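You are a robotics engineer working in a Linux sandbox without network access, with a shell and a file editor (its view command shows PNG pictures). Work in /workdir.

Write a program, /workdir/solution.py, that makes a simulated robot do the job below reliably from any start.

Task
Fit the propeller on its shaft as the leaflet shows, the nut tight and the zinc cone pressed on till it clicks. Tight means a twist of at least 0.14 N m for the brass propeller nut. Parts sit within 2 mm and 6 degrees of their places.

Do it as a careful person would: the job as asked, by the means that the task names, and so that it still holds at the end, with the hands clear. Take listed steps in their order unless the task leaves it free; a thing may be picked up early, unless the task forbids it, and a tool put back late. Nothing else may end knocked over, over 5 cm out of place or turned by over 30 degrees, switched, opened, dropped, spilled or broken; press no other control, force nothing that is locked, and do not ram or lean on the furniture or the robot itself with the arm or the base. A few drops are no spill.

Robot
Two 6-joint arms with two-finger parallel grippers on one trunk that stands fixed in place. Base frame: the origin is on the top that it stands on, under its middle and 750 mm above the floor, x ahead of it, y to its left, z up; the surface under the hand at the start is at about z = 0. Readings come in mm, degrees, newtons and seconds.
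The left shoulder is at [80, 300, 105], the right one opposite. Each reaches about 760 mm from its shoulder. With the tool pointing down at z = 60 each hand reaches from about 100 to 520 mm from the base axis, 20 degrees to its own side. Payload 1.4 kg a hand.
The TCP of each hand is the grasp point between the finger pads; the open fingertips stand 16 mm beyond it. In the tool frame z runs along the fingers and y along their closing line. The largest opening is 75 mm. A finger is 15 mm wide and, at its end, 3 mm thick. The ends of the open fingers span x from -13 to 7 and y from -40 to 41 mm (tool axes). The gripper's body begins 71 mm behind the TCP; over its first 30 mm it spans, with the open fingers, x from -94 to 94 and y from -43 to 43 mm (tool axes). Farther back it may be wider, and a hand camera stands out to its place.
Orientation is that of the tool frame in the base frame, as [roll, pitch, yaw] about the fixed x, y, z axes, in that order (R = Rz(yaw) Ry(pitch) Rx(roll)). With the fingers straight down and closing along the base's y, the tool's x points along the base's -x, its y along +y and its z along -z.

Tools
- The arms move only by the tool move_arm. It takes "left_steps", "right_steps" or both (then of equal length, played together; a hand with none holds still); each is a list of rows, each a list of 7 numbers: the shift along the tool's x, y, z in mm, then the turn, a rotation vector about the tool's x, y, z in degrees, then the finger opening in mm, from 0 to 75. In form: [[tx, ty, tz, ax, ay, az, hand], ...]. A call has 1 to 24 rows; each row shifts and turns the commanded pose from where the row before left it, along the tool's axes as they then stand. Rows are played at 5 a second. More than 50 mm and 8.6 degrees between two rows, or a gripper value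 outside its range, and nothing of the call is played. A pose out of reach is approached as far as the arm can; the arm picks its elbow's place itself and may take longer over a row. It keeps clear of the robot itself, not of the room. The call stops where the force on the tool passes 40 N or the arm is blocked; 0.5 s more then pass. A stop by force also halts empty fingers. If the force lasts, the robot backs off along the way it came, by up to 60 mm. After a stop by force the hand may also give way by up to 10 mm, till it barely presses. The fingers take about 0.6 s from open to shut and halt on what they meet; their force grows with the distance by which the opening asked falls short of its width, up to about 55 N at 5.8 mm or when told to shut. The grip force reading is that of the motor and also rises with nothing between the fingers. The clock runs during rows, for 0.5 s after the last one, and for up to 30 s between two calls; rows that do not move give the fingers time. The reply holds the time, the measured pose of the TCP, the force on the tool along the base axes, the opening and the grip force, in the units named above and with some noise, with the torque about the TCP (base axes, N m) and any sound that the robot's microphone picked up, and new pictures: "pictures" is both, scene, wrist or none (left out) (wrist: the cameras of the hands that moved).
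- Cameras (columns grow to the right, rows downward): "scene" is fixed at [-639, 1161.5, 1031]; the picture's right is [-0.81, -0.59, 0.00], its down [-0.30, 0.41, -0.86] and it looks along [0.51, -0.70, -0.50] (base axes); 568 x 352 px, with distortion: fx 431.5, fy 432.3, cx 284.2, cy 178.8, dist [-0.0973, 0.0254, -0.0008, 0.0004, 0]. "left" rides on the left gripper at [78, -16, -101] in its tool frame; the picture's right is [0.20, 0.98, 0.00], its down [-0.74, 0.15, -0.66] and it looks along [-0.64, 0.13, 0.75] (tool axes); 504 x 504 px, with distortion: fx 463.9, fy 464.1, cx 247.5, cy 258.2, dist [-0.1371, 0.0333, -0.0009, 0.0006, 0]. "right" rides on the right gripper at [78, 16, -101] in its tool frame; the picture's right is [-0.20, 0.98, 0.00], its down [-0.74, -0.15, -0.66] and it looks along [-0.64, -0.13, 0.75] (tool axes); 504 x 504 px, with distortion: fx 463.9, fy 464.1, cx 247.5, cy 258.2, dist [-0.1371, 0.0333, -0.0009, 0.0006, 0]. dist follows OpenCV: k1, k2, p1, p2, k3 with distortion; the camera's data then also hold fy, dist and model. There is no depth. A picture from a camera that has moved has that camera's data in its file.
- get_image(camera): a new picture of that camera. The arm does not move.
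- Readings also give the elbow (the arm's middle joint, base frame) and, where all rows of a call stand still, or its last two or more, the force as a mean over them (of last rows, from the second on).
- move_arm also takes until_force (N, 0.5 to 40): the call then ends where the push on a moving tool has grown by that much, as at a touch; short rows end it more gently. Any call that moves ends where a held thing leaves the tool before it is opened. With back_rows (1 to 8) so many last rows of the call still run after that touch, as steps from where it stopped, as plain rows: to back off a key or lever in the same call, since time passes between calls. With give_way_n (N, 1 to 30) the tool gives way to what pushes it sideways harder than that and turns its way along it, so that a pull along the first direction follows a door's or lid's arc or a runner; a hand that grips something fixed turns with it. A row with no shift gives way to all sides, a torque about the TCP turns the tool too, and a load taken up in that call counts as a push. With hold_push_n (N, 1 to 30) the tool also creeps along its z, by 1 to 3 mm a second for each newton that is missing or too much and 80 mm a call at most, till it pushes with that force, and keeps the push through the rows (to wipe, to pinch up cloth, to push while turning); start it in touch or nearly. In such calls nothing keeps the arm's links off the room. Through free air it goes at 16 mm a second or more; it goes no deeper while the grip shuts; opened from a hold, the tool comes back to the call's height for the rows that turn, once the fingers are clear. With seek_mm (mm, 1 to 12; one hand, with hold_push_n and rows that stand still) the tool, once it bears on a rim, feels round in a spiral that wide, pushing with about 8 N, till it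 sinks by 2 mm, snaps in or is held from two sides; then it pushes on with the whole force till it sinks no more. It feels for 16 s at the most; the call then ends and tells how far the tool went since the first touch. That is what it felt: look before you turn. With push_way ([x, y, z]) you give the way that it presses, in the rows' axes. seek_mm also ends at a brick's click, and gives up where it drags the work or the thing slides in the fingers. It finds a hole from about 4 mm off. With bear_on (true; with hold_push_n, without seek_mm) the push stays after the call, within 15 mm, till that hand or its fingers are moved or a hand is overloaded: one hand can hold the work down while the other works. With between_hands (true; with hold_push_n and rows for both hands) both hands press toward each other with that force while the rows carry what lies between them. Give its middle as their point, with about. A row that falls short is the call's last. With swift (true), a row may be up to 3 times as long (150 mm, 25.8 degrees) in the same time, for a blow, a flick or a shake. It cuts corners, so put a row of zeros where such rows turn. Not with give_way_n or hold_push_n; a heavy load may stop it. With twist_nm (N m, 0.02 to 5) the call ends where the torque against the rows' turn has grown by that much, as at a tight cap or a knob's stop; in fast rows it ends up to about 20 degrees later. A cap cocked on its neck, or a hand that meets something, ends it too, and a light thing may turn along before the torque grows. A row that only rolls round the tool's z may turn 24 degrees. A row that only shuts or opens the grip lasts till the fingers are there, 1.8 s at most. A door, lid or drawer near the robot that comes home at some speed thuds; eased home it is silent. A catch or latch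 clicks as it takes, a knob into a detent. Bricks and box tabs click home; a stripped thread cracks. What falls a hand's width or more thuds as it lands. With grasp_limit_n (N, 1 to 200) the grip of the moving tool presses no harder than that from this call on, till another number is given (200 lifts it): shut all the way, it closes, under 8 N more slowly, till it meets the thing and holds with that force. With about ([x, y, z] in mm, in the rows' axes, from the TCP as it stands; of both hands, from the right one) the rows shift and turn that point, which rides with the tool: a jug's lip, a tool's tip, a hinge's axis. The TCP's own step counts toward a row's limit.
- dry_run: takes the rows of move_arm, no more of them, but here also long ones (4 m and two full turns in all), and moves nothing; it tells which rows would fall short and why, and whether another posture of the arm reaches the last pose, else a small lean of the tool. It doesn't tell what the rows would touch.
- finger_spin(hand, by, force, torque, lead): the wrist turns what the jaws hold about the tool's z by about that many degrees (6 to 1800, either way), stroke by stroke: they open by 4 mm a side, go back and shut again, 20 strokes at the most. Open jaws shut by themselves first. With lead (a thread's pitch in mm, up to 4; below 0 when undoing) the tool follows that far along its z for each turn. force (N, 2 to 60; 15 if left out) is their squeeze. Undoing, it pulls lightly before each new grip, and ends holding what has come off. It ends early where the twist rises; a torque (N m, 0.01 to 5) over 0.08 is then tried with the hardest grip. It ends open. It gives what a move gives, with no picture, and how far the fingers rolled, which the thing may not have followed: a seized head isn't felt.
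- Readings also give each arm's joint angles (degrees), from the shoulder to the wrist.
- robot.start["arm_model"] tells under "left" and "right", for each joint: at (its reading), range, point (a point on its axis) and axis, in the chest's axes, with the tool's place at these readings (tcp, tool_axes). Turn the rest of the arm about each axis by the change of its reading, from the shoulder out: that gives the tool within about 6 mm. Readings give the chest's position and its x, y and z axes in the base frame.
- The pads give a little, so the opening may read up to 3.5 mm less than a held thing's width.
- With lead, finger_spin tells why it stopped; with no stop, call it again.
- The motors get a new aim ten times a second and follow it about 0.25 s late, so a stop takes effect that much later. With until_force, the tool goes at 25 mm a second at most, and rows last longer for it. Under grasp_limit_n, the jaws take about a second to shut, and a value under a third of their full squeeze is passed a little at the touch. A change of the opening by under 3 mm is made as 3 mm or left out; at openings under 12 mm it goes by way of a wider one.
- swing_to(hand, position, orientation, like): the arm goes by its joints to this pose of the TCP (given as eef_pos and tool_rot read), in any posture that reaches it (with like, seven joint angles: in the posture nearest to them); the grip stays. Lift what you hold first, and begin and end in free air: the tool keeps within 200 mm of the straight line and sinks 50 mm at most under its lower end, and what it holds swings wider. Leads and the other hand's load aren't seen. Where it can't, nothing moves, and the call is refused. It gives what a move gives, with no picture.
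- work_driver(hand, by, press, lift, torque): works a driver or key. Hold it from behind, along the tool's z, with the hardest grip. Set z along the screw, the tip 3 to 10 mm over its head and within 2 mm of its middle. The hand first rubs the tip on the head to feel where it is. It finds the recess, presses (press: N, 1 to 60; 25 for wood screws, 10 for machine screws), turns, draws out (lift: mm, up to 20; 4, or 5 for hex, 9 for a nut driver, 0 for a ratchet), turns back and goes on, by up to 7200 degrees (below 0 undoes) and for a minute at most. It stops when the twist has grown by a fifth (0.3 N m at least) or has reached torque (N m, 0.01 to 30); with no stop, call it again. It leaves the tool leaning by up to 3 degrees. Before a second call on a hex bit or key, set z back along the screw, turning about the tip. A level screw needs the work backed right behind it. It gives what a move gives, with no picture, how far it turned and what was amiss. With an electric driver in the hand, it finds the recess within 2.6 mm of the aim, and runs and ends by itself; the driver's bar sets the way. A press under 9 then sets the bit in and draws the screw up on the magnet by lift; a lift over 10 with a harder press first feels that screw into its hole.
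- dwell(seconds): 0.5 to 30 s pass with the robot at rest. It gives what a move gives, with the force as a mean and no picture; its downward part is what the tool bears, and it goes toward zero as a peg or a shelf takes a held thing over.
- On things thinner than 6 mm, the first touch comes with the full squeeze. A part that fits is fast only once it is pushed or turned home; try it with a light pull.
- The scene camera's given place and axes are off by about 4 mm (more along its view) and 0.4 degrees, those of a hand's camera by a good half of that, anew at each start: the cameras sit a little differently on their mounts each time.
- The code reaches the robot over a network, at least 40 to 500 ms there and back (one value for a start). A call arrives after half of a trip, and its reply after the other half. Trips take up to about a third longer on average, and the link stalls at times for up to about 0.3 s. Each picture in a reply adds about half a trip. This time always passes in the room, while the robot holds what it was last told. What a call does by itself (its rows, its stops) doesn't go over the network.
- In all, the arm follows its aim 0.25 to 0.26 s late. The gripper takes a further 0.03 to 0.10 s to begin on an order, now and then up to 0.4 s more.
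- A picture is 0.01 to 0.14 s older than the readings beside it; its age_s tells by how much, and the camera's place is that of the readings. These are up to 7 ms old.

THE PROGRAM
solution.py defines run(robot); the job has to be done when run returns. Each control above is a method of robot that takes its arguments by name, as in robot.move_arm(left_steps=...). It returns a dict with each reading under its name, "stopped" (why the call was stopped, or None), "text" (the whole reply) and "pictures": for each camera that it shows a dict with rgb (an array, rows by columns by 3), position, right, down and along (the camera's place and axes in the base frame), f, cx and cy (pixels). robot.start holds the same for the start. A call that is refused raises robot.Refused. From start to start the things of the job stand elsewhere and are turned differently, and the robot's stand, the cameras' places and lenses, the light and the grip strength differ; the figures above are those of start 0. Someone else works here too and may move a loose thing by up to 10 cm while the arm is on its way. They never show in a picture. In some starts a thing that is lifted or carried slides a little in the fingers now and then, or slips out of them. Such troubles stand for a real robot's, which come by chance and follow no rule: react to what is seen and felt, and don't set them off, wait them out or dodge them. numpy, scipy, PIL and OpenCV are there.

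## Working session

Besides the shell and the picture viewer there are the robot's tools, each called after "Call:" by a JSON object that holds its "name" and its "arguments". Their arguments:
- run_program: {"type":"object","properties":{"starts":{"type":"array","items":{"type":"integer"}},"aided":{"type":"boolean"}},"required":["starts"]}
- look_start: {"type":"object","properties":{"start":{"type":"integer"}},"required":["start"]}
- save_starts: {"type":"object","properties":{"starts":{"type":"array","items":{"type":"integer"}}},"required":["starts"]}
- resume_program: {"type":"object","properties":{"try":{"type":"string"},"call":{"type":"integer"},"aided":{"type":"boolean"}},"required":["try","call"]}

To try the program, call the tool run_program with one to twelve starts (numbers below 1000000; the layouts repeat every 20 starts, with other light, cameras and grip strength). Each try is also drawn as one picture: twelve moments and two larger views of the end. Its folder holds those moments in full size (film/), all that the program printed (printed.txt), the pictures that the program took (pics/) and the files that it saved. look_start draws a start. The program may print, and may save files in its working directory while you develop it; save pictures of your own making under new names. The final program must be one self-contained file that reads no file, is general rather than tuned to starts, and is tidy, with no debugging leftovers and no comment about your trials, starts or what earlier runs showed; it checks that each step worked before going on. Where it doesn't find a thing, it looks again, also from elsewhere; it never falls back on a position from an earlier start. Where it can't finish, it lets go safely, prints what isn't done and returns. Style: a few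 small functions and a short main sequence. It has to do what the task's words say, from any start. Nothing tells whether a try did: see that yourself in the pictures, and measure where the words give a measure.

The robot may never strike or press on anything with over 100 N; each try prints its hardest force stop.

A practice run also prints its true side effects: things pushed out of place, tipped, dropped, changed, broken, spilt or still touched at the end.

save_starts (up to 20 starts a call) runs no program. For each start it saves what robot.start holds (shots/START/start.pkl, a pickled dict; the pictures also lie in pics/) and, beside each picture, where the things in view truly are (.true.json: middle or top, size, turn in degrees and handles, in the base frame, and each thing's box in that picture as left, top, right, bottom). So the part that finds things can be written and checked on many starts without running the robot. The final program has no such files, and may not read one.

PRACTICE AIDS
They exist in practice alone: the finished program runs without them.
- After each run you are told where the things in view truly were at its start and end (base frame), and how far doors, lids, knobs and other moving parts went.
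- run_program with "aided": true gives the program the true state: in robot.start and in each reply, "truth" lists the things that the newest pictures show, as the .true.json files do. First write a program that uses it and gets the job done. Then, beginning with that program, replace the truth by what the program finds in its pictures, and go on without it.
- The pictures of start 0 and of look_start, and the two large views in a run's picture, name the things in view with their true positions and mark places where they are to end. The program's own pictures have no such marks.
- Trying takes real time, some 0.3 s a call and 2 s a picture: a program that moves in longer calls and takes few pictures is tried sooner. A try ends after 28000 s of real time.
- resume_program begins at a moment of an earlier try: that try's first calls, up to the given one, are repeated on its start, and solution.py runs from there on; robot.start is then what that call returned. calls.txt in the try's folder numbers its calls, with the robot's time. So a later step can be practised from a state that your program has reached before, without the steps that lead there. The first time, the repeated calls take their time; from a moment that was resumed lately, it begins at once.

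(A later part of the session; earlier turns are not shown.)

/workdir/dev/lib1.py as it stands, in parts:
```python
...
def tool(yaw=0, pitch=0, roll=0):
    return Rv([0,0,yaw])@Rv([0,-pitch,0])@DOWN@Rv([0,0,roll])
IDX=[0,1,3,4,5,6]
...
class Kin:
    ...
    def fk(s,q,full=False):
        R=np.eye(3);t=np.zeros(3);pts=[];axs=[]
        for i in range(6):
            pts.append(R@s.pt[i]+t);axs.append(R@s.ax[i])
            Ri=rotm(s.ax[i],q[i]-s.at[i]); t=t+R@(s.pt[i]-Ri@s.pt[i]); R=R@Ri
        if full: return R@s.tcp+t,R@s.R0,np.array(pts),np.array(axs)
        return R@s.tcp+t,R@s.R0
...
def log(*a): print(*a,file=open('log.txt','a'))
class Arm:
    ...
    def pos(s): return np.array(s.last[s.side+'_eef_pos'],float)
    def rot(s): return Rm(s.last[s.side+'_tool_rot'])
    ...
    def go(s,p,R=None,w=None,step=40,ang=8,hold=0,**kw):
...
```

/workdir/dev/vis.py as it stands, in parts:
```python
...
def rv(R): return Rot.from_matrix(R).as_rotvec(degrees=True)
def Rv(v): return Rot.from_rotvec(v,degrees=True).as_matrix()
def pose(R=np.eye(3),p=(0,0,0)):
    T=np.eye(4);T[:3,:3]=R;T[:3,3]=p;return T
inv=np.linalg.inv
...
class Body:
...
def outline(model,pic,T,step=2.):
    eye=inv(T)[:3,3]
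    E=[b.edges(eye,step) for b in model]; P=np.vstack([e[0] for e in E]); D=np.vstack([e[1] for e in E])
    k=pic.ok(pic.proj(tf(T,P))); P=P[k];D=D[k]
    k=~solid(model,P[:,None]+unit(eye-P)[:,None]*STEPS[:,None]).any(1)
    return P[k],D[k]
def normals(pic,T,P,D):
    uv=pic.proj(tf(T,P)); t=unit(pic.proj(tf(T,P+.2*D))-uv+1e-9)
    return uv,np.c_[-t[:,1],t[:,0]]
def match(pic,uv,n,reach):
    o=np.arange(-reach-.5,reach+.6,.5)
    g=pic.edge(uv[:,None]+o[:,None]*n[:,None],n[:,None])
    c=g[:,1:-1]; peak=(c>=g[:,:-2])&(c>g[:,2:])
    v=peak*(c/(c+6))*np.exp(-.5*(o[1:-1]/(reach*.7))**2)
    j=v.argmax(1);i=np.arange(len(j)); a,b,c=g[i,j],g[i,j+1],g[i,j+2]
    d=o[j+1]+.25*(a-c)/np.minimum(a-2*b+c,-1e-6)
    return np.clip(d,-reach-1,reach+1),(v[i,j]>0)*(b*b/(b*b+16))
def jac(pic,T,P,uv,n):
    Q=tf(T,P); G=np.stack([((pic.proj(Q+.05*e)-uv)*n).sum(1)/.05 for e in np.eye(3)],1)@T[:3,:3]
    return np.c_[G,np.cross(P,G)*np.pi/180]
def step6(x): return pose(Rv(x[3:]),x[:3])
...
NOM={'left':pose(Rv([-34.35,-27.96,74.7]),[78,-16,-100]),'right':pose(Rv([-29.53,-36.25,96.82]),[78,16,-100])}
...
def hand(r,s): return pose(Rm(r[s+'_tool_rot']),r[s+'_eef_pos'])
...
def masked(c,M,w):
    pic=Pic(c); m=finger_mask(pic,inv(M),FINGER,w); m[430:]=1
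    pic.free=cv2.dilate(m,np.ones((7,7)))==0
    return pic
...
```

```bash
cd /workdir; cat > dev/t10.py <<'EOF'
import sys,pickle,glob;sys.path.insert(0,'dev')
from vis import *
np.set_printoptions(suppress=True,linewidth=200,precision=3)
data=pickle.load(open('dev/standfits.pkl','rb'))
m=[Body([(0,80),(12.1,80)],4,aspect=70/80,lines=False),Body([(12,40.7),(18.1,40.7),(22.1,33.3),(46.4,29.7)]),Body([(46.4,12.2),(47.9,12.2)]),Body([(48,8),(124,8),(127.3,5.9),(158.3,5.9),(160,5)])]+[Body([(12,8.8),(13.2,8.8)],at=(a*63.2,b*53)) for a in(1,-1) for b in (1,-1)]
i0=0
for st in (0,5,10):
  L=pickle.load(open(f'runs/005_start{st}/log.pkl','rb'))[:36]; DD=data[i0:i0+36]; i0+=36
  for s in ('left','right'):
    Z=[(d,r) for d,r in zip(DD,L) if d['side']==s and d['sc']>.615]
    pics=[masked(r['pictures'][s],d['M'],75) for d,r in Z]; Ts=[d['T'] for d,r in Z]; tot=np.zeros(4)
    OL=[outline(m,p,T) for p,T in zip(pics,Ts)]
    for reach in (2,2,1.5,1.5,1.5,1.5):
        Hg=np.diag([.01,.01,.01,100]);bg=np.zeros(4);keep=[];ds=[]
        for pic,T,(P,D) in zip(pics,Ts,OL):
            uv,n=normals(pic,T,P,D); d,w=match(pic,uv,n,reach); J=jac(pic,T,P,uv,n); c=uv-pic.K[:2,2]; r2=(c**2).sum(1)/464**2
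            G=np.c_[(c*n).sum(1)/100,n,(c*n).sum(1)*r2]; w=w/(1+(d/(reach/2))**2)**2; ds.append(d)
            A=J.T@(J*w[:,None]); B=J.T@(G*w[:,None]); b=J.T@(w*d); Ai=inv(A)
            Hg=Hg+G.T@(G*w[:,None])-B.T@Ai@B; bg+=G.T@(w*d)-B.T@Ai@b; keep.append((Ai,B,b))
        x=np.linalg.solve(Hg,bg); tot+=x
        Ts=[T@step6(Ai@(b-B@x)) for T,(Ai,B,b) in zip(Ts,keep)]
        for p in pics: p.K[0,0]*=1+x[0]/100;p.K[1,1]*=1+x[0]/100;p.K[:2,2]+=x[1:3];p.dist[0]+=x[3]
    print(st,s,len(Z),'df% dcx dcy dk1',tot,np.median(np.abs(np.concatenate(ds))).round(3), 'mount',(inv(NOM[s])@Z[0][0]['M'])[:3,3])
EOF
time python3 dev/t10.py
```

```text
0 left 13 df% dcx dcy dk1 [-0.192  0.225 -4.105  0.004] 0.271 mount [-0.092  2.145 -1.584]
0 right 13 df% dcx dcy dk1 [-0.162 -2.751 -0.935 -0.001] 0.25 mount [ 0.861 -0.798 -2.933]
5 left 13 df% dcx dcy dk1 [-0.059 -2.181 -0.996 -0.   ] 0.256 mount [ 1.108 -0.386 -2.691]
5 right 18 df% dcx dcy dk1 [-0.338  1.249 -2.685  0.002] 0.233 mount [1.484 1.375 0.429]
10 left 13 df% dcx dcy dk1 [ 0.192  1.009 -1.099  0.002] 0.25 mount [2.444 0.641 0.855]
10 right 12 df% dcx dcy dk1 [-0.278 -3.277 -0.118 -0.002] 0.241 mount [ 0.787 -0.841  4.274]
real	0m3.519s
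user	0m3.386s
sys	0m0.246s
```

```bash
cd /workdir; cat > dev/t9.py <<'EOF'
import sys,pickle,glob;sys.path.insert(0,'dev')
from vis import *
from lib1 import Kin,IDX
from scipy.optimize import least_squares
np.set_printoptions(suppress=True,linewidth=200,precision=2)
data=pickle.load(open('dev/standfits.pkl','rb'))
for st in (0,5,10):
  for s in ('left','right'):
    D=[d for d in data if d['st']==st and d['side']==s and d['sc']>.615]
    K=Kin(D[0]['r0'],s); g=[]
    for d in D:
        q=np.array(d['r'][s+'_joint angles'])[IDX]; p0,R0,pts,axs=K.fk(q,True)
        com=p0+R0@[-40,0,-120]
        ms=[((pts[1]+pts[2])/2,1.2,1),((pts[2]+pts[3])/2,1.0,2),(pts[3],.45,3),(pts[4],.4,4),(com,.9,5)]
        tau=np.array([sum(m*9.81e-3*np.cross(c-pts[j],[0,0,-1])@axs[j] for c,m,k in ms if k>=j) for j in range(6)])
        g.append((hand(d['r'],s),d,q,tau,pose(R0,p0)))
    def res(x,use):
        x=x*use; out=[]
        for h,d,q,tau,F0 in g:
            p1,R1=K.fk(q+x[:6]+tau*x[6:12]); P=pose(R1,p1)@inv(F0)@h@step6(x[12:18])@d['M']
            W=d['W']@pose(Rv([0,0,x[21]]),x[18:21]); c=pose(p=[0,0,70]); A=d['T']@c; B=inv(P)@W@c
            out.append(np.r_[A[:3,3]-B[:3,3],3*rv(A[:3,:3]@B[:3,:3].T)])
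        return np.r_[np.ravel(out),x*.05]
    def U(*r): u=np.zeros(22); u[list(r)+[1,2,3,4,5,18,19,21]]=1; return u
    for name,use in [('none ',U()),('z    ',U(20)),('tool ',U(12,13,14)),('sag  ',U(7,8,9,10,11)),('both ',U(7,8,9,10,11,12,13,14))]:
        o=least_squares(res,np.zeros(22),args=(use,),max_nfev=8,loss='soft_l1'); r=o.fun[:-22].reshape(-1,6)/[1,1,1,3,3,3]
        print(st,s[0],name,'rms',1.25*np.abs(r).mean(0),'dq',o.x[1:6],'sag',o.x[7:12],'tool',o.x[12:15],'W',o.x[18:22])
EOF
time python3 dev/t9.py
```

```text
0 l none  rms [1.03 1.87 0.7  0.18 0.2  0.16] dq [ 0.69 -0.21  1.83 -0.72 -2.73] sag [-9.34  1.29 -0.   -0.   -0.  ] tool [-0.  0. -0.] W [ 3.07  5.88  0.   -0.38]
0 l z     rms [0.96 1.92 0.47 0.17 0.2  0.16] dq [ 0.78 -1.43  2.93 -0.74 -2.78] sag [0.29 0.4  0.   0.   0.  ] tool [-0.  0. -0.] W [ 3.28  5.79  5.06 -0.43]
0 l tool  rms [0.8  1.38 0.81 0.17 0.2  0.2 ] dq [ 0.53  0.01  1.8  -0.61 -2.51] sag [-0. -0.  0. -0.  0.] tool [ 1.88  1.01 -1.05] W [ 3.69  2.68  0.   -0.14]
0 l sag   rms [1.23 1.42 0.95 0.16 0.26 0.39] dq [ 0.12 -0.36  1.81 -0.25 -1.83] sag [0.01 0.1  0.12 1.3  0.02] tool [-0. -0. -0.] W [2.37 1.89 0.   0.54]
0 l both  rms [1.03 1.29 0.91 0.16 0.25 0.36] dq [ 0.23 -0.28  1.73 -0.34 -1.97] sag [0.02 0.06 0.28 0.77 0.02] tool [ 1.12  1.27 -0.31] W [2.4  1.39 0.   0.38]
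0 r none  rms [1.66 2.09 0.81 0.16 0.19 0.19] dq [ 1.23 -1.4  -0.71  1.9  -3.  ] sag [11.81  4.07  0.    0.    0.  ] tool [-0.  0.  0.] W [-14.45  -2.68   0.     0.14]
0 r z     rms [1.47 1.89 1.07 0.16 0.2  0.17] dq [ 1.16  0.21 -2.21  1.9  -3.03] sag [-15.09  -1.94  -0.69   0.     0.  ] tool [0. 0. 0.] W [-14.49  -2.67  -6.83   0.17]
0 r tool  rms [0.86 0.97 0.75 0.19 0.22 0.15] dq [ 0.54  0.13 -1.47  1.79 -3.2 ] sag [31.48  9.03  6.46  4.09  1.48] tool [ 2.65 -0.47 -4.71] W [-10.9    3.28   0.     0.36]
0 r sag   rms [1.16 0.89 0.46 0.34 0.18 0.15] dq [  2.55 -12.52   0.07   1.91  -2.87] sag [-0.04  1.64 -1.01  1.2   8.12] tool [0. 0. 0.] W [-16.91  -5.95   0.     0.01]
0 r both  rms [0.86 0.77 0.48 0.24 0.2  0.13] dq [ 0.87 -7.01 -0.55  1.78 -3.19] sag [ 0.02  1.02 -0.81  0.73  4.65] tool [ 2.04  0.02 -2.6 ] W [-12.06   0.53  -0.     0.35]
5 l none  rms [1.85 2.13 1.16 0.43 0.26 0.31] dq [ 1.34 -1.25 -2.63  1.7   0.07] sag [-0. -0.  0. -0. -0.] tool [-0.  0. -0.] W [12.66 16.24  0.    0.2 ]
5 l z     rms [1.84 2.05 1.06 0.45 0.26 0.29] dq [ 1.17 -0.07 -3.59  1.73  0.16] sag [ 2.2   0.9  -0.01 -0.   -0.  ] tool [-0. -0.  0.] W [12.4  16.5  -4.71  0.29]
5 l tool  rms [2.09 1.81 1.06 0.45 0.26 0.34] dq [ 0.69  0.04 -3.26  1.55 -0.12] sag [-2.7  -1.95 -0.97  0.04  0.06] tool [ 1.06  1.02 -4.36] W [ 8.72 14.6  -0.   -0.03]
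5 l sag   rms [4.44 2.44 2.54 0.73 0.45 0.72] dq [-2.21 -1.21 -1.74  0.42 -1.33] sag [0.29 0.23 0.98 2.16 0.03] tool [-0.  0. -0.] W [ 1.94  5.17  0.   -1.56]
5 l both  rms [2.94 2.13 2.01 0.66 0.4  0.67] dq [-1.61 -0.96 -1.87  0.63 -1.11] sag [0.27 0.15 0.57 1.67 0.02] tool [ 2.81 -3.41 -1.51] W [ 1.4   3.84  0.   -1.28]
5 r none  rms [2.   1.65 2.07 0.07 0.15 0.12] dq [ 0.07 -0.07  0.84  0.3   0.62] sag [ 0.  0.  0. -0.  0.] tool [ 0.  0. -0.] W [-3.3   1.51  0.    0.5 ]
5 r z     rms [2.   1.65 2.08 0.07 0.15 0.12] dq [ 0.07 -0.02  0.79  0.3   0.62] sag [-0. -0. -0.  0.  0.] tool [ 0.  0. -0.] W [-3.3   1.51 -0.22  0.5 ]
5 r tool  rms [1.01 0.91 1.17 0.07 0.17 0.12] dq [ 0.15 -0.03  0.74  0.2   0.49] sag [-0. -0.  0. -0. -0.] tool [ 3.05 -0.74 -1.66] W [-1.36  0.44  0.    0.64]
5 r sag   rms [2.22 1.43 4.11 0.16 0.16 0.16] dq [-0.13  0.02  0.35  0.35  0.55] sag [-0.07  0.13  0.17  0.07  0.  ] tool [ 0. -0.  0.] W [-0.13  0.01 -0.    0.48]
5 r both  rms [2.13 1.39 3.99 0.16 0.18 0.17] dq [-0.12  0.02  0.34  0.34  0.54] sag [-0.07  0.13  0.16  0.07  0.  ] tool [ 0.15 -0.08 -0.13] W [-0.13  0.01 -0.    0.47]
10 l none  rms [1.49 2.17 1.04 0.11 0.13 0.12] dq [ 1.29 -0.87  0.77  1.74  0.15] sag [ 5.26 -4.31  0.    0.    0.  ] tool [-0. -0.  0.] W [ 3.85 -7.47  0.   -0.16]
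10 l z     rms [1.29 2.4  0.82 0.11 0.13 0.11] dq [ 1.44 -2.16  1.89  1.75  0.14] sag [-3.93 -3.04 -0.38 -0.    0.  ] tool [0. 0. 0.] W [ 3.88 -7.65  5.09 -0.16]
10 l tool  rms [0.77 0.82 0.92 0.18 0.14 0.1 ] dq [ 0.67  0.15  0.4   1.58 -0.09] sag [-1.25  0.8  -1.65 -0.71  2.32] tool [ 3.07 -0.55 -3.66] W [ 0.97 -1.36  0.   -0.42]
10 l sag   rms [1.43 1.   3.73 0.37 0.32 0.3 ] dq [-0.06  0.04  0.35  1.31  0.06] sag [-0.04  0.14  0.14  0.07  0.  ] tool [0. 0. 0.] W [-0.12 -0.1  -0.   -0.23]
10 l both  rms [1.39 0.97 3.64 0.38 0.33 0.31] dq [-0.06  0.04  0.35  1.3   0.06] sag [-0.04  0.13  0.14  0.07  0.  ] tool [ 0.11  0.12 -0.1 ] W [-0.12 -0.1   0.   -0.23]
10 r none  rms [1.28 1.74 0.63 0.14 0.11 0.2 ] dq [ 0.79 -0.    2.23 -0.44 -2.24] sag [-0. -0. -0. -0. -0.] tool [-0. -0. -0.] W [-6.27  6.14  0.    0.1 ]
10 r z     rms [1.27 1.69 0.64 0.14 0.11 0.19] dq [ 0.79  0.04  2.2  -0.45 -2.25] sag [ 0.  0. -0. -0. -0.] tool [-0.  0. -0.] W [-6.28  6.17 -0.14  0.12]
10 r tool  rms [1.36 1.48 1.61 0.18 0.16 0.32] dq [ 0.48  0.31  2.1  -0.24 -1.61] sag [-0. -0. -0. -0. -0.] tool [ 0.79 -3.61 -0.78] W [-3.42  2.5   0.   -0.55]
10 r sag   rms [1.51 1.02 0.59 0.3  0.12 0.22] dq [ 0.65 -0.83  2.03 -0.52 -2.12] sag [-0.04  0.19  0.35  1.59  0.02] tool [-0.  0.  0.] W [-6.37  5.57  0.    0.03]
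10 r both  rms [1.21 1.17 1.23 0.22 0.15 0.11] dq [ 0.82 -0.14  2.24 -0.63 -2.78] sag [-0.08  0.08 -0.11  0.56  0.02] tool [ 1.83 -2.28 -0.61] W [-6.07  3.88  0.    0.65]
real	0m12.983s
user	0m12.975s
sys	0m0.037s
```

```bash
cd /workdir; cat dev/lib1.py > solution.py; cat >> solution.py <<'EOF'
def run(robot):
    R=Arm(robot,'right')
    R.go([290,-20,200],tool(45,30),hold=2)
    def st(d,n=1,hold=0):
        p0=R.pos();R0=R.rot()
        rows=[[*map(float,R0.T@np.array(d)/n),0,0,0,75]]*n+[[0,0,0,0,0,0,75]]*hold
        R.last=robot.move_arm(right_steps=rows); log(d,(R.pos()-p0).round(1),rv(R.rot()@R0.T).round(1),R.last['right_contact_force'],R.last['t'])
    for ax in np.eye(3):
        for sg in (1,-1):
            for k in range(5): st(ax*sg*.7)
    for k in range(3): st([0,0,0],hold=4)
    for k in range(4): st([0,0,-8 if k%2 else 8]); st([0,0,0])
    print(robot.dry_run(right_steps=[[0,0,-200,0,0,0,75]])['text'][:600])
    print(robot.dry_run(right_steps=[[0,0,-20,0,0,0,75]]))
EOF
```

```text
(no output)
```

Call:
{"name": "run_program", "arguments": {"starts": [15], "aided": true}}

```text
start 15: the program ran to its end; ended at 38 s after 44 calls; force stops 0; side effects: none; picture: runs/008_start15/film.png
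truly, at the start (base frame, mm): propeller shaft stand middle [178.0, 13.0, 80.0], turned 5.0 degrees; brass thrust washer middle [386.0, -114.0, 14.0], turned -117.0 degrees; white propeller middle [269.0, 266.0, 37.0], turned -90.0 degrees; orange drive sleeve middle [156.0, -185.0, 36.0], turned 61.0 degrees; steel spacer middle [373.0, -239.0, 13.0], turned 131.0 degrees; dark lock washer middle [235.0, -155.0, 18.0], turned -90.0 degrees; brass propeller nut middle [297.0, -327.0, 15.0], turned -106.0 degrees; zinc nose cone middle [296.0, -260.0, 25.0], turned 82.0 degrees; propeller board middle [265.0, 275.0, 11.0], turned -90.0 degrees; hardware board middle [265.0, -225.0, 11.0], turned -90.0 degrees; propeller leaflet middle [531.0, -6.0, 133.0], turned -89.0 degrees; used spark plug middle [210.0, -645.0, 45.0], turned -180.0 degrees; used spark plug middle [174.0, -645.0, 45.0], turned -180.0 degrees; spark plug block middle [174.0, -645.0, 15.0], turned -180.0 degrees
truly, at the end (base frame, mm): propeller shaft stand middle [178.0, 13.0, 80.0], turned 5.0 degrees; brass thrust washer middle [386.0, -114.0, 14.0], turned -117.0 degrees; white propeller middle [269.0, 266.0, 37.0], turned -90.0 degrees; orange drive sleeve middle [156.0, -185.0, 36.0], turned 61.0 degrees; dark lock washer middle [235.0, -155.0, 18.0], turned -90.0 degrees; zinc nose cone middle [296.0, -260.0, 25.0], turned 82.0 degrees; propeller board middle [265.0, 275.0, 11.0], turned -90.0 degrees; propeller leaflet middle [531.0, -6.0, 133.0], turned -89.0 degrees; hardware board middle [265.0, -225.0, 11.0], turned -90.0 degrees
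right hand would fall short: row 1 (row 1: joint 4 at its end (1 is at the shoulder); short by 78.0 mm and 0.0 degrees; no clear posture reaches the last pose from here; it does with the tool turned by [11.0, -11.0, 0.0] degrees about the base axes)
{'stopped': None, 'text': 'every row is in reach', 'every row is in reach': '', 'truth': [{'name': 'propeller shaft stand', 'centre': [178.0, 13.0, 80.0], 'size': [160.0, 140.0, 160.0], 'yaw': 5.0, 'tilt': 0, 'foot_top_z': [0.0, 160.0]}, {'name': 'brass thrust washer', 'centre': [386.0, -114.0, 14.0], 'size': [38.0, 38.0, 9.0], 'yaw': -117.0, 'tilt': 0, 'foot_top_z': [9.0, 18.0]}, {'name': 'white propeller', 'centre': [269.0, 266.0, 37.0], 'size': [170.0, 175.0, 56.0], 'yaw': -90.0, 'tilt': 0, 'foot_top_z': [9.0, 65.0]}, {'name': 'orange drive sleeve', 'centre': [156.0, -185.0, 36.0], 'size': [40.0, 40.0, 53.0], 'yaw': 61.0, 'tilt': 0, 'foot_top_z': [9.0, 62.0]}, {'name': 'steel spacer', 'centre': [373.0, -239.0, 13.0], 'size': [30.0, 30.0, 8.0], 'yaw': 131.0, 'tilt': 0, 'foot_top_z': [9.0, 17.0]}, {'name': 'dark lock washer', 'centre': [235.0, -155.0, 18.0], 'size': [32.0, 32.0, 2.0], 'yaw': -90.0, 'tilt': 0, 'foot_top_z': [17.0, 20.0]}, {'name': 'brass propeller nut', 'centre': [297.0, -327.0, 15.0], 'size': [29.0, 25.0, 12.0], 'yaw': -106.0, 'tilt': 0, 'foot_top_z': [9.0, 21.0]}, {'name': 'zinc nose cone', 'centre': [296.0, -260.0, 25.0], 'size': [32.0, 32.0, 32.0], 'yaw': 82.0, 'tilt': 0, 'foot_top_z': [9.0, 41.0]}, {'name': 'propeller board', 'centre': [265.0, 275.0, 11.0], 'size': [240.0, 260.0, 21.0], 'yaw': -90.0, 'tilt': 0, 'foot_top_z': [0.0, 21.0]}, {'name': 'propeller leaflet', 'centre': [531.0, -6.0, 133.0], 'size': [420.0, 193.0, 265.0], 'yaw': -89.0, 'tilt': 0, 'foot_top_z': [0.0, 265.0]}, {'name': 'hardware board',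 'centre': [265.0, -225.0, 11.0], 'size': [240.0, 260.0, 22.0], 'yaw': -90.0, 'tilt': 0, 'foot_top_z': [0.0, 22.0]}], 'pictures': {}}
```

```bash
cd /workdir; D=$(ls -d runs/* | tail -1); cat $D/log.txt
```

```text
right t 2.6 cmd [290. -20. 200.] err [-1.7 -0.1 -0.1] rot [-0.1  0.5 -0.1] F [-1.0, 0.7, -1.7] w 75.0 J [51.5  3.6 85.9 61.  92.9  5.7]
[0.7 0.  0. ] [ 0.5 -0.4 -0.2] [ 0.1 -0.1  0. ] [0.3, 0.0, -0.6] 3.4
[0.7 0.  0. ] [ 0.5 -0.4  0. ] [-0.   0.  -0.1] [-1.2, -0.4, -0.7] 4.2
[0.7 0.  0. ] [ 1.1  0.3 -0.2] [-0.1  0.1 -0.1] [-1.5, -1.0, -1.3] 5.0
[0.7 0.  0. ] [0.6 0.  0.4] [ 0.1 -0.1 -0. ] [-1.3, 0.1, -0.8] 5.8
[0.7 0.  0. ] [1.5 0.3 0.7] [ 0.1 -0.1 -0.1] [-0.2, -1.3, -0.7] 6.6
[-0.7 -0.  -0. ] [ 0.3 -0.3  0.1] [ 0.1 -0.1  0. ] [-0.6, -0.7, 0.0] 7.4
[-0.7 -0.  -0. ] [-0.7 -0.3 -1.1] [-0.1  0.1  0.1] [0.7, 0.6, 0.8] 8.2
[-0.7 -0.  -0. ] [-1.1  0.2 -0.6] [-0.1  0.   0.1] [0.6, 0.7, -0.4] 9.0
[-0.7 -0.  -0. ] [-0.4  0.5 -0.1] [-0.   0.   0.1] [-0.4, 0.2, -1.0] 9.8
[-0.7 -0.  -0. ] [-1.   0.2  0.6] [ 0.1 -0.1  0.1] [-0.2, 0.1, 0.1] 10.6
[0.  0.7 0. ] [0. 0. 0.] [0. 0. 0.] [-0.1, 0.0, -0.3] 11.4
[0.  0.7 0. ] [-0.2  0.6  0.4] [0.  0.  0.1] [0.5, -0.6, -0.3] 12.2
[0.  0.7 0. ] [-0.1  0.9  1. ] [ 0.1 -0.1  0. ] [-0.2, -1.4, -1.5] 13.0
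[0.  0.7 0. ] [ 0.1  0.8 -0.1] [ 0.  -0.   0.1] [-0.2, -0.8, -1.0] 13.8
[0.  0.7 0. ] [-0.3  0.5 -0.7] [-0.1  0.1 -0. ] [-1.4, -0.3, 0.6] 14.6
[-0.  -0.7 -0. ] [ 0.4 -0.3  0.1] [-0.   0.  -0.1] [0.2, 0.4, -1.0] 15.4
[-0.  -0.7 -0. ] [-0.1 -0.7 -0.6] [-0.  -0.  -0.1] [-0.5, 0.5, 0.7] 16.3
[-0.  -0.7 -0. ] [ 0.3 -1.1 -0.5] [-0.1  0.1 -0.1] [1.2, 1.0, 1.1] 17.1
[-0.  -0.7 -0. ] [0. 0. 0.] [0. 0. 0.] [0.8, 1.6, 1.0] 17.9
[-0.  -0.7 -0. ] [ 0.  -0.9  0.3] [ 0.1 -0.1 -0.1] [1.6, 0.7, 1.1] 18.7
[0.  0.  0.7] [-0.3  0.2  0.1] [ 0.  -0.   0.1] [0.9, 0.8, -0.9] 19.5
[0.  0.  0.7] [0.1 0.3 0.7] [ 0.1 -0.1  0. ] [-0.3, -0.7, -0.5] 20.3
[0.  0.  0.7] [0.8 0.  1. ] [ 0.1 -0.  -0.1] [0.0, 0.1, -0.6] 21.1
[0.  0.  0.7] [0. 0. 0.] [0. 0. 0.] [-0.6, 0.5, -0.5] 22.0
[0.  0.  0.7] [-0.7  0.3  1. ] [-0.   0.   0.1] [-0.7, 0.3, -0.9] 22.8
[-0.  -0.  -0.7] [ 0.   0.  -0.1] [0. 0. 0.] [1.5, 0.7, 1.3] 23.6
[-0.  -0.  -0.7] [-0.1  0.2 -0.2] [-0.1 -0.1  0.1] [-0.8, -0.5, -0.6] 24.4
[-0.  -0.  -0.7] [-0.5 -0.1 -0.5] [-0.1  0.1  0. ] [1.0, 0.8, 1.1] 25.2
[-0.  -0.  -0.7] [ 0.5 -0.3 -0.1] [-0.   0.  -0.1] [0.5, 0.0, 0.2] 26.0
[-0.  -0.  -0.7] [-0.4 -0.8 -2.4] [-0.1  0.1 -0. ] [1.2, 1.0, 1.7] 26.8
[0, 0, 0] [ 0.   0.  -0.1] [-0.1  0.1  0. ] [1.2, 0.7, 1.4] 28.4
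[0, 0, 0] [0. 0. 0.] [0. 0. 0.] [1.1, 0.4, 0.6] 30.0
[0, 0, 0] [-0.1 -0.1 -0.1] [0. 0. 0.] [0.5, 0.2, 0.7] 31.6
[0, 0, 8] [0.8 1.4 9.7] [ 0.5 -0.4  0. ] [-1.2, -1.0, -2.1] 32.4
[0, 0, 0] [0.  0.  0.1] [0. 0. 0.] [-1.3, -1.5, -1.2] 33.2
[0, 0, -8] [-0.1 -1.2 -9. ] [-0.5  0.4 -0.1] [0.9, 1.2, 1.4] 34.2
[0, 0, 0] [ 0.  -0.1 -0.1] [0. 0. 0.] [1.4, 2.1, 0.9] 35.0
[0, 0, 8] [0.8 0.5 9.7] [ 0.5 -0.4  0. ] [-1.7, -1.9, -2.1] 35.8
[0, 0, 0] [0.1 0.  0. ] [ 0.1 -0.1 -0. ] [-0.8, -1.1, -1.5] 36.6
[0, 0, -8] [-0.8 -0.6 -9.3] [-0.6  0.4 -0. ] [0.9, 2.0, 0.8] 37.5
[0, 0, 0] [ 0.  -0.1 -0.1] [0. 0. 0.] [1.1, 2.4, 0.8] 38.3
```

```bash
cd /workdir; ls; ls dev; cat dev/lib1.py; ls runs
```

```text
dev
pics
runs
shots
solution.py
start0
kin.py
lib0.py
lib1.py
mont.py
ov.py
standfits.pkl
t1.py
t10.py
t2.py
t3.py
t4.py
t5.py
t6.py
t7.py
t8.py
t9.py
vis.py
import numpy as np, pickle, cv2, time
from scipy.spatial.transform import Rotation as Rot
def Rm(rpy): return Rot.from_euler('xyz', rpy, degrees=True).as_matrix()
def rv(R): return Rot.from_matrix(R).as_rotvec(degrees=True)
def Rv(v): return Rot.from_rotvec(v,degrees=True).as_matrix()
DOWN = np.diag([-1.,1,-1])
def tool(yaw=0, pitch=0, roll=0):
    return Rv([0,0,yaw])@Rv([0,-pitch,0])@DOWN@Rv([0,0,roll])
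IDX=[0,1,3,4,5,6]
def rotm(a,deg):
    t=np.radians(deg);K=np.array([[0,-a[2],a[1]],[a[2],0,-a[0]],[-a[1],a[0],0]])
    return np.eye(3)+np.sin(t)*K+(1-np.cos(t))*K@K
class Kin:
    def __init__(s,start,side):
        m=start['arm_model'][side]
        s.at=np.array(m['at'])[IDX]; s.rng=np.array(m['range'])[IDX]
        s.pt=np.array(m['point'])[IDX]+np.array(start['chest position']); ax=np.array(m['axis'])[IDX]; s.ax=ax/np.linalg.norm(ax,axis=1)[:,None]
        s.tcp=np.array(m['tcp'])+np.array(start['chest position']); s.R0=Rot.from_matrix(np.array(m['tool_axes']).T).as_matrix()
    def fk(s,q,full=False):
        R=np.eye(3);t=np.zeros(3);pts=[];axs=[]
        for i in range(6):
            pts.append(R@s.pt[i]+t);axs.append(R@s.ax[i])
            Ri=rotm(s.ax[i],q[i]-s.at[i]); t=t+R@(s.pt[i]-Ri@s.pt[i]); R=R@Ri
        if full: return R@s.tcp+t,R@s.R0,np.array(pts),np.array(axs)
        return R@s.tcp+t,R@s.R0
    def ik(s,p,R,q0=None):
        q=np.array(s.at if q0 is None else q0,float)
        for it in range(40):
            pp,RR,pts,axs=s.fk(q,True)
            e=np.r_[p-pp,200*Rot.from_matrix(R@RR.T).as_rotvec()]
            if np.abs(e).max()<0.05: break
            J=np.r_[np.cross(axs,pp-pts).T,200*axs.T]
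            dq=np.degrees(np.linalg.solve(J.T@J+25*np.eye(6),J.T@e))
            q+=dq*min(1,25/np.abs(dq).max())
        margin=np.minimum(q-s.rng[:,0],s.rng[:,1]-q).min()
        return q,(margin if np.abs(e).max()<1 else -99)
LOG=[]
def log(*a): print(*a,file=open('log.txt','a'))
class Arm:
    def __init__(s, robot, side):
        s.r=robot; s.side=side; s.last=robot.start; s.w=75; s.K=Kin(robot.start,side) if 'arm_model' in robot.start else None
    def pos(s): return np.array(s.last[s.side+'_eef_pos'],float)
    def rot(s): return Rm(s.last[s.side+'_tool_rot'])
    def q(s): return np.array(s.last[s.side+'_joint angles'])[IDX]
    def go(s,p,R=None,w=None,step=40,ang=8,hold=0,**kw):
        R0=s.rot();p0=s.pos()
        R=R0 if R is None else R; w=s.w if w is None else w; p=np.array(p,float)
        if s.K is not None:
            q,m=s.K.ik(p,R,s.q())
            if m<0: print('UNREACHABLE',p,q.round(),m); return None
        v=rv(R0.T@R)
        n=int(max(1,np.ceil(np.linalg.norm(p-p0)/step),np.ceil(np.linalg.norm(v)/ang)))
        rows=[];Rc=R0; d=(p-p0)/n
        for i in range(n):
            rows.append([*map(float,Rc.T@d),*map(float,v/n),float(w)])
            Rc=Rc@Rv(v/n)
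        rows+=[[0,0,0,0,0,0,float(w)]]*hold
        pics=kw.pop('pictures',None)
        while rows:
            k=dict(kw)
            if len(rows)<=24 and pics: k['pictures']=pics
            s.last=s.r.move_arm(**{s.side+'_steps':rows[:24]},**k); rows=rows[24:]
            if s.last['stopped']: print('STOP',s.last['stopped']); break
        s.w=w
        log(s.side,'t',s.last['t'],'cmd',p.round(1),'err',(s.pos()-p).round(1),'rot',rv(s.rot()@R.T).round(1),'F',s.last[s.side+'_contact_force'],'w',s.last[s.side+'_gripper_width'],'J',s.q())
        if pics: LOG.append(s.last)
        return s.last
def truth(r,name):
    T=r['truth']
    if isinstance(T,dict): T=T.get('things',T)
    for t in T:
        if name in t['name']: return t
def campose0(side,p,R):
    s=1 if side=='left' else -1
    C=np.array([[0.2*s,0.98,0],[-0.74,0.15*s,-0.66],[-0.64,0.13*s,0.75]]).T
    return p+R@np.array([78,-16*s,-101]), R@C
def view(A,target,dist,Rt,uv=(0,-.25)):
    c,C=campose0(A.side,np.zeros(3),Rt)
    v=C@np.array([*uv,1]); v/=np.linalg.norm(v)
    return np.array(target)-v*dist-c,Rt
002_start1
003_start0
004_start0
005_start0
005_start10
005_start5
006_start12
007_start15
008_start15
```

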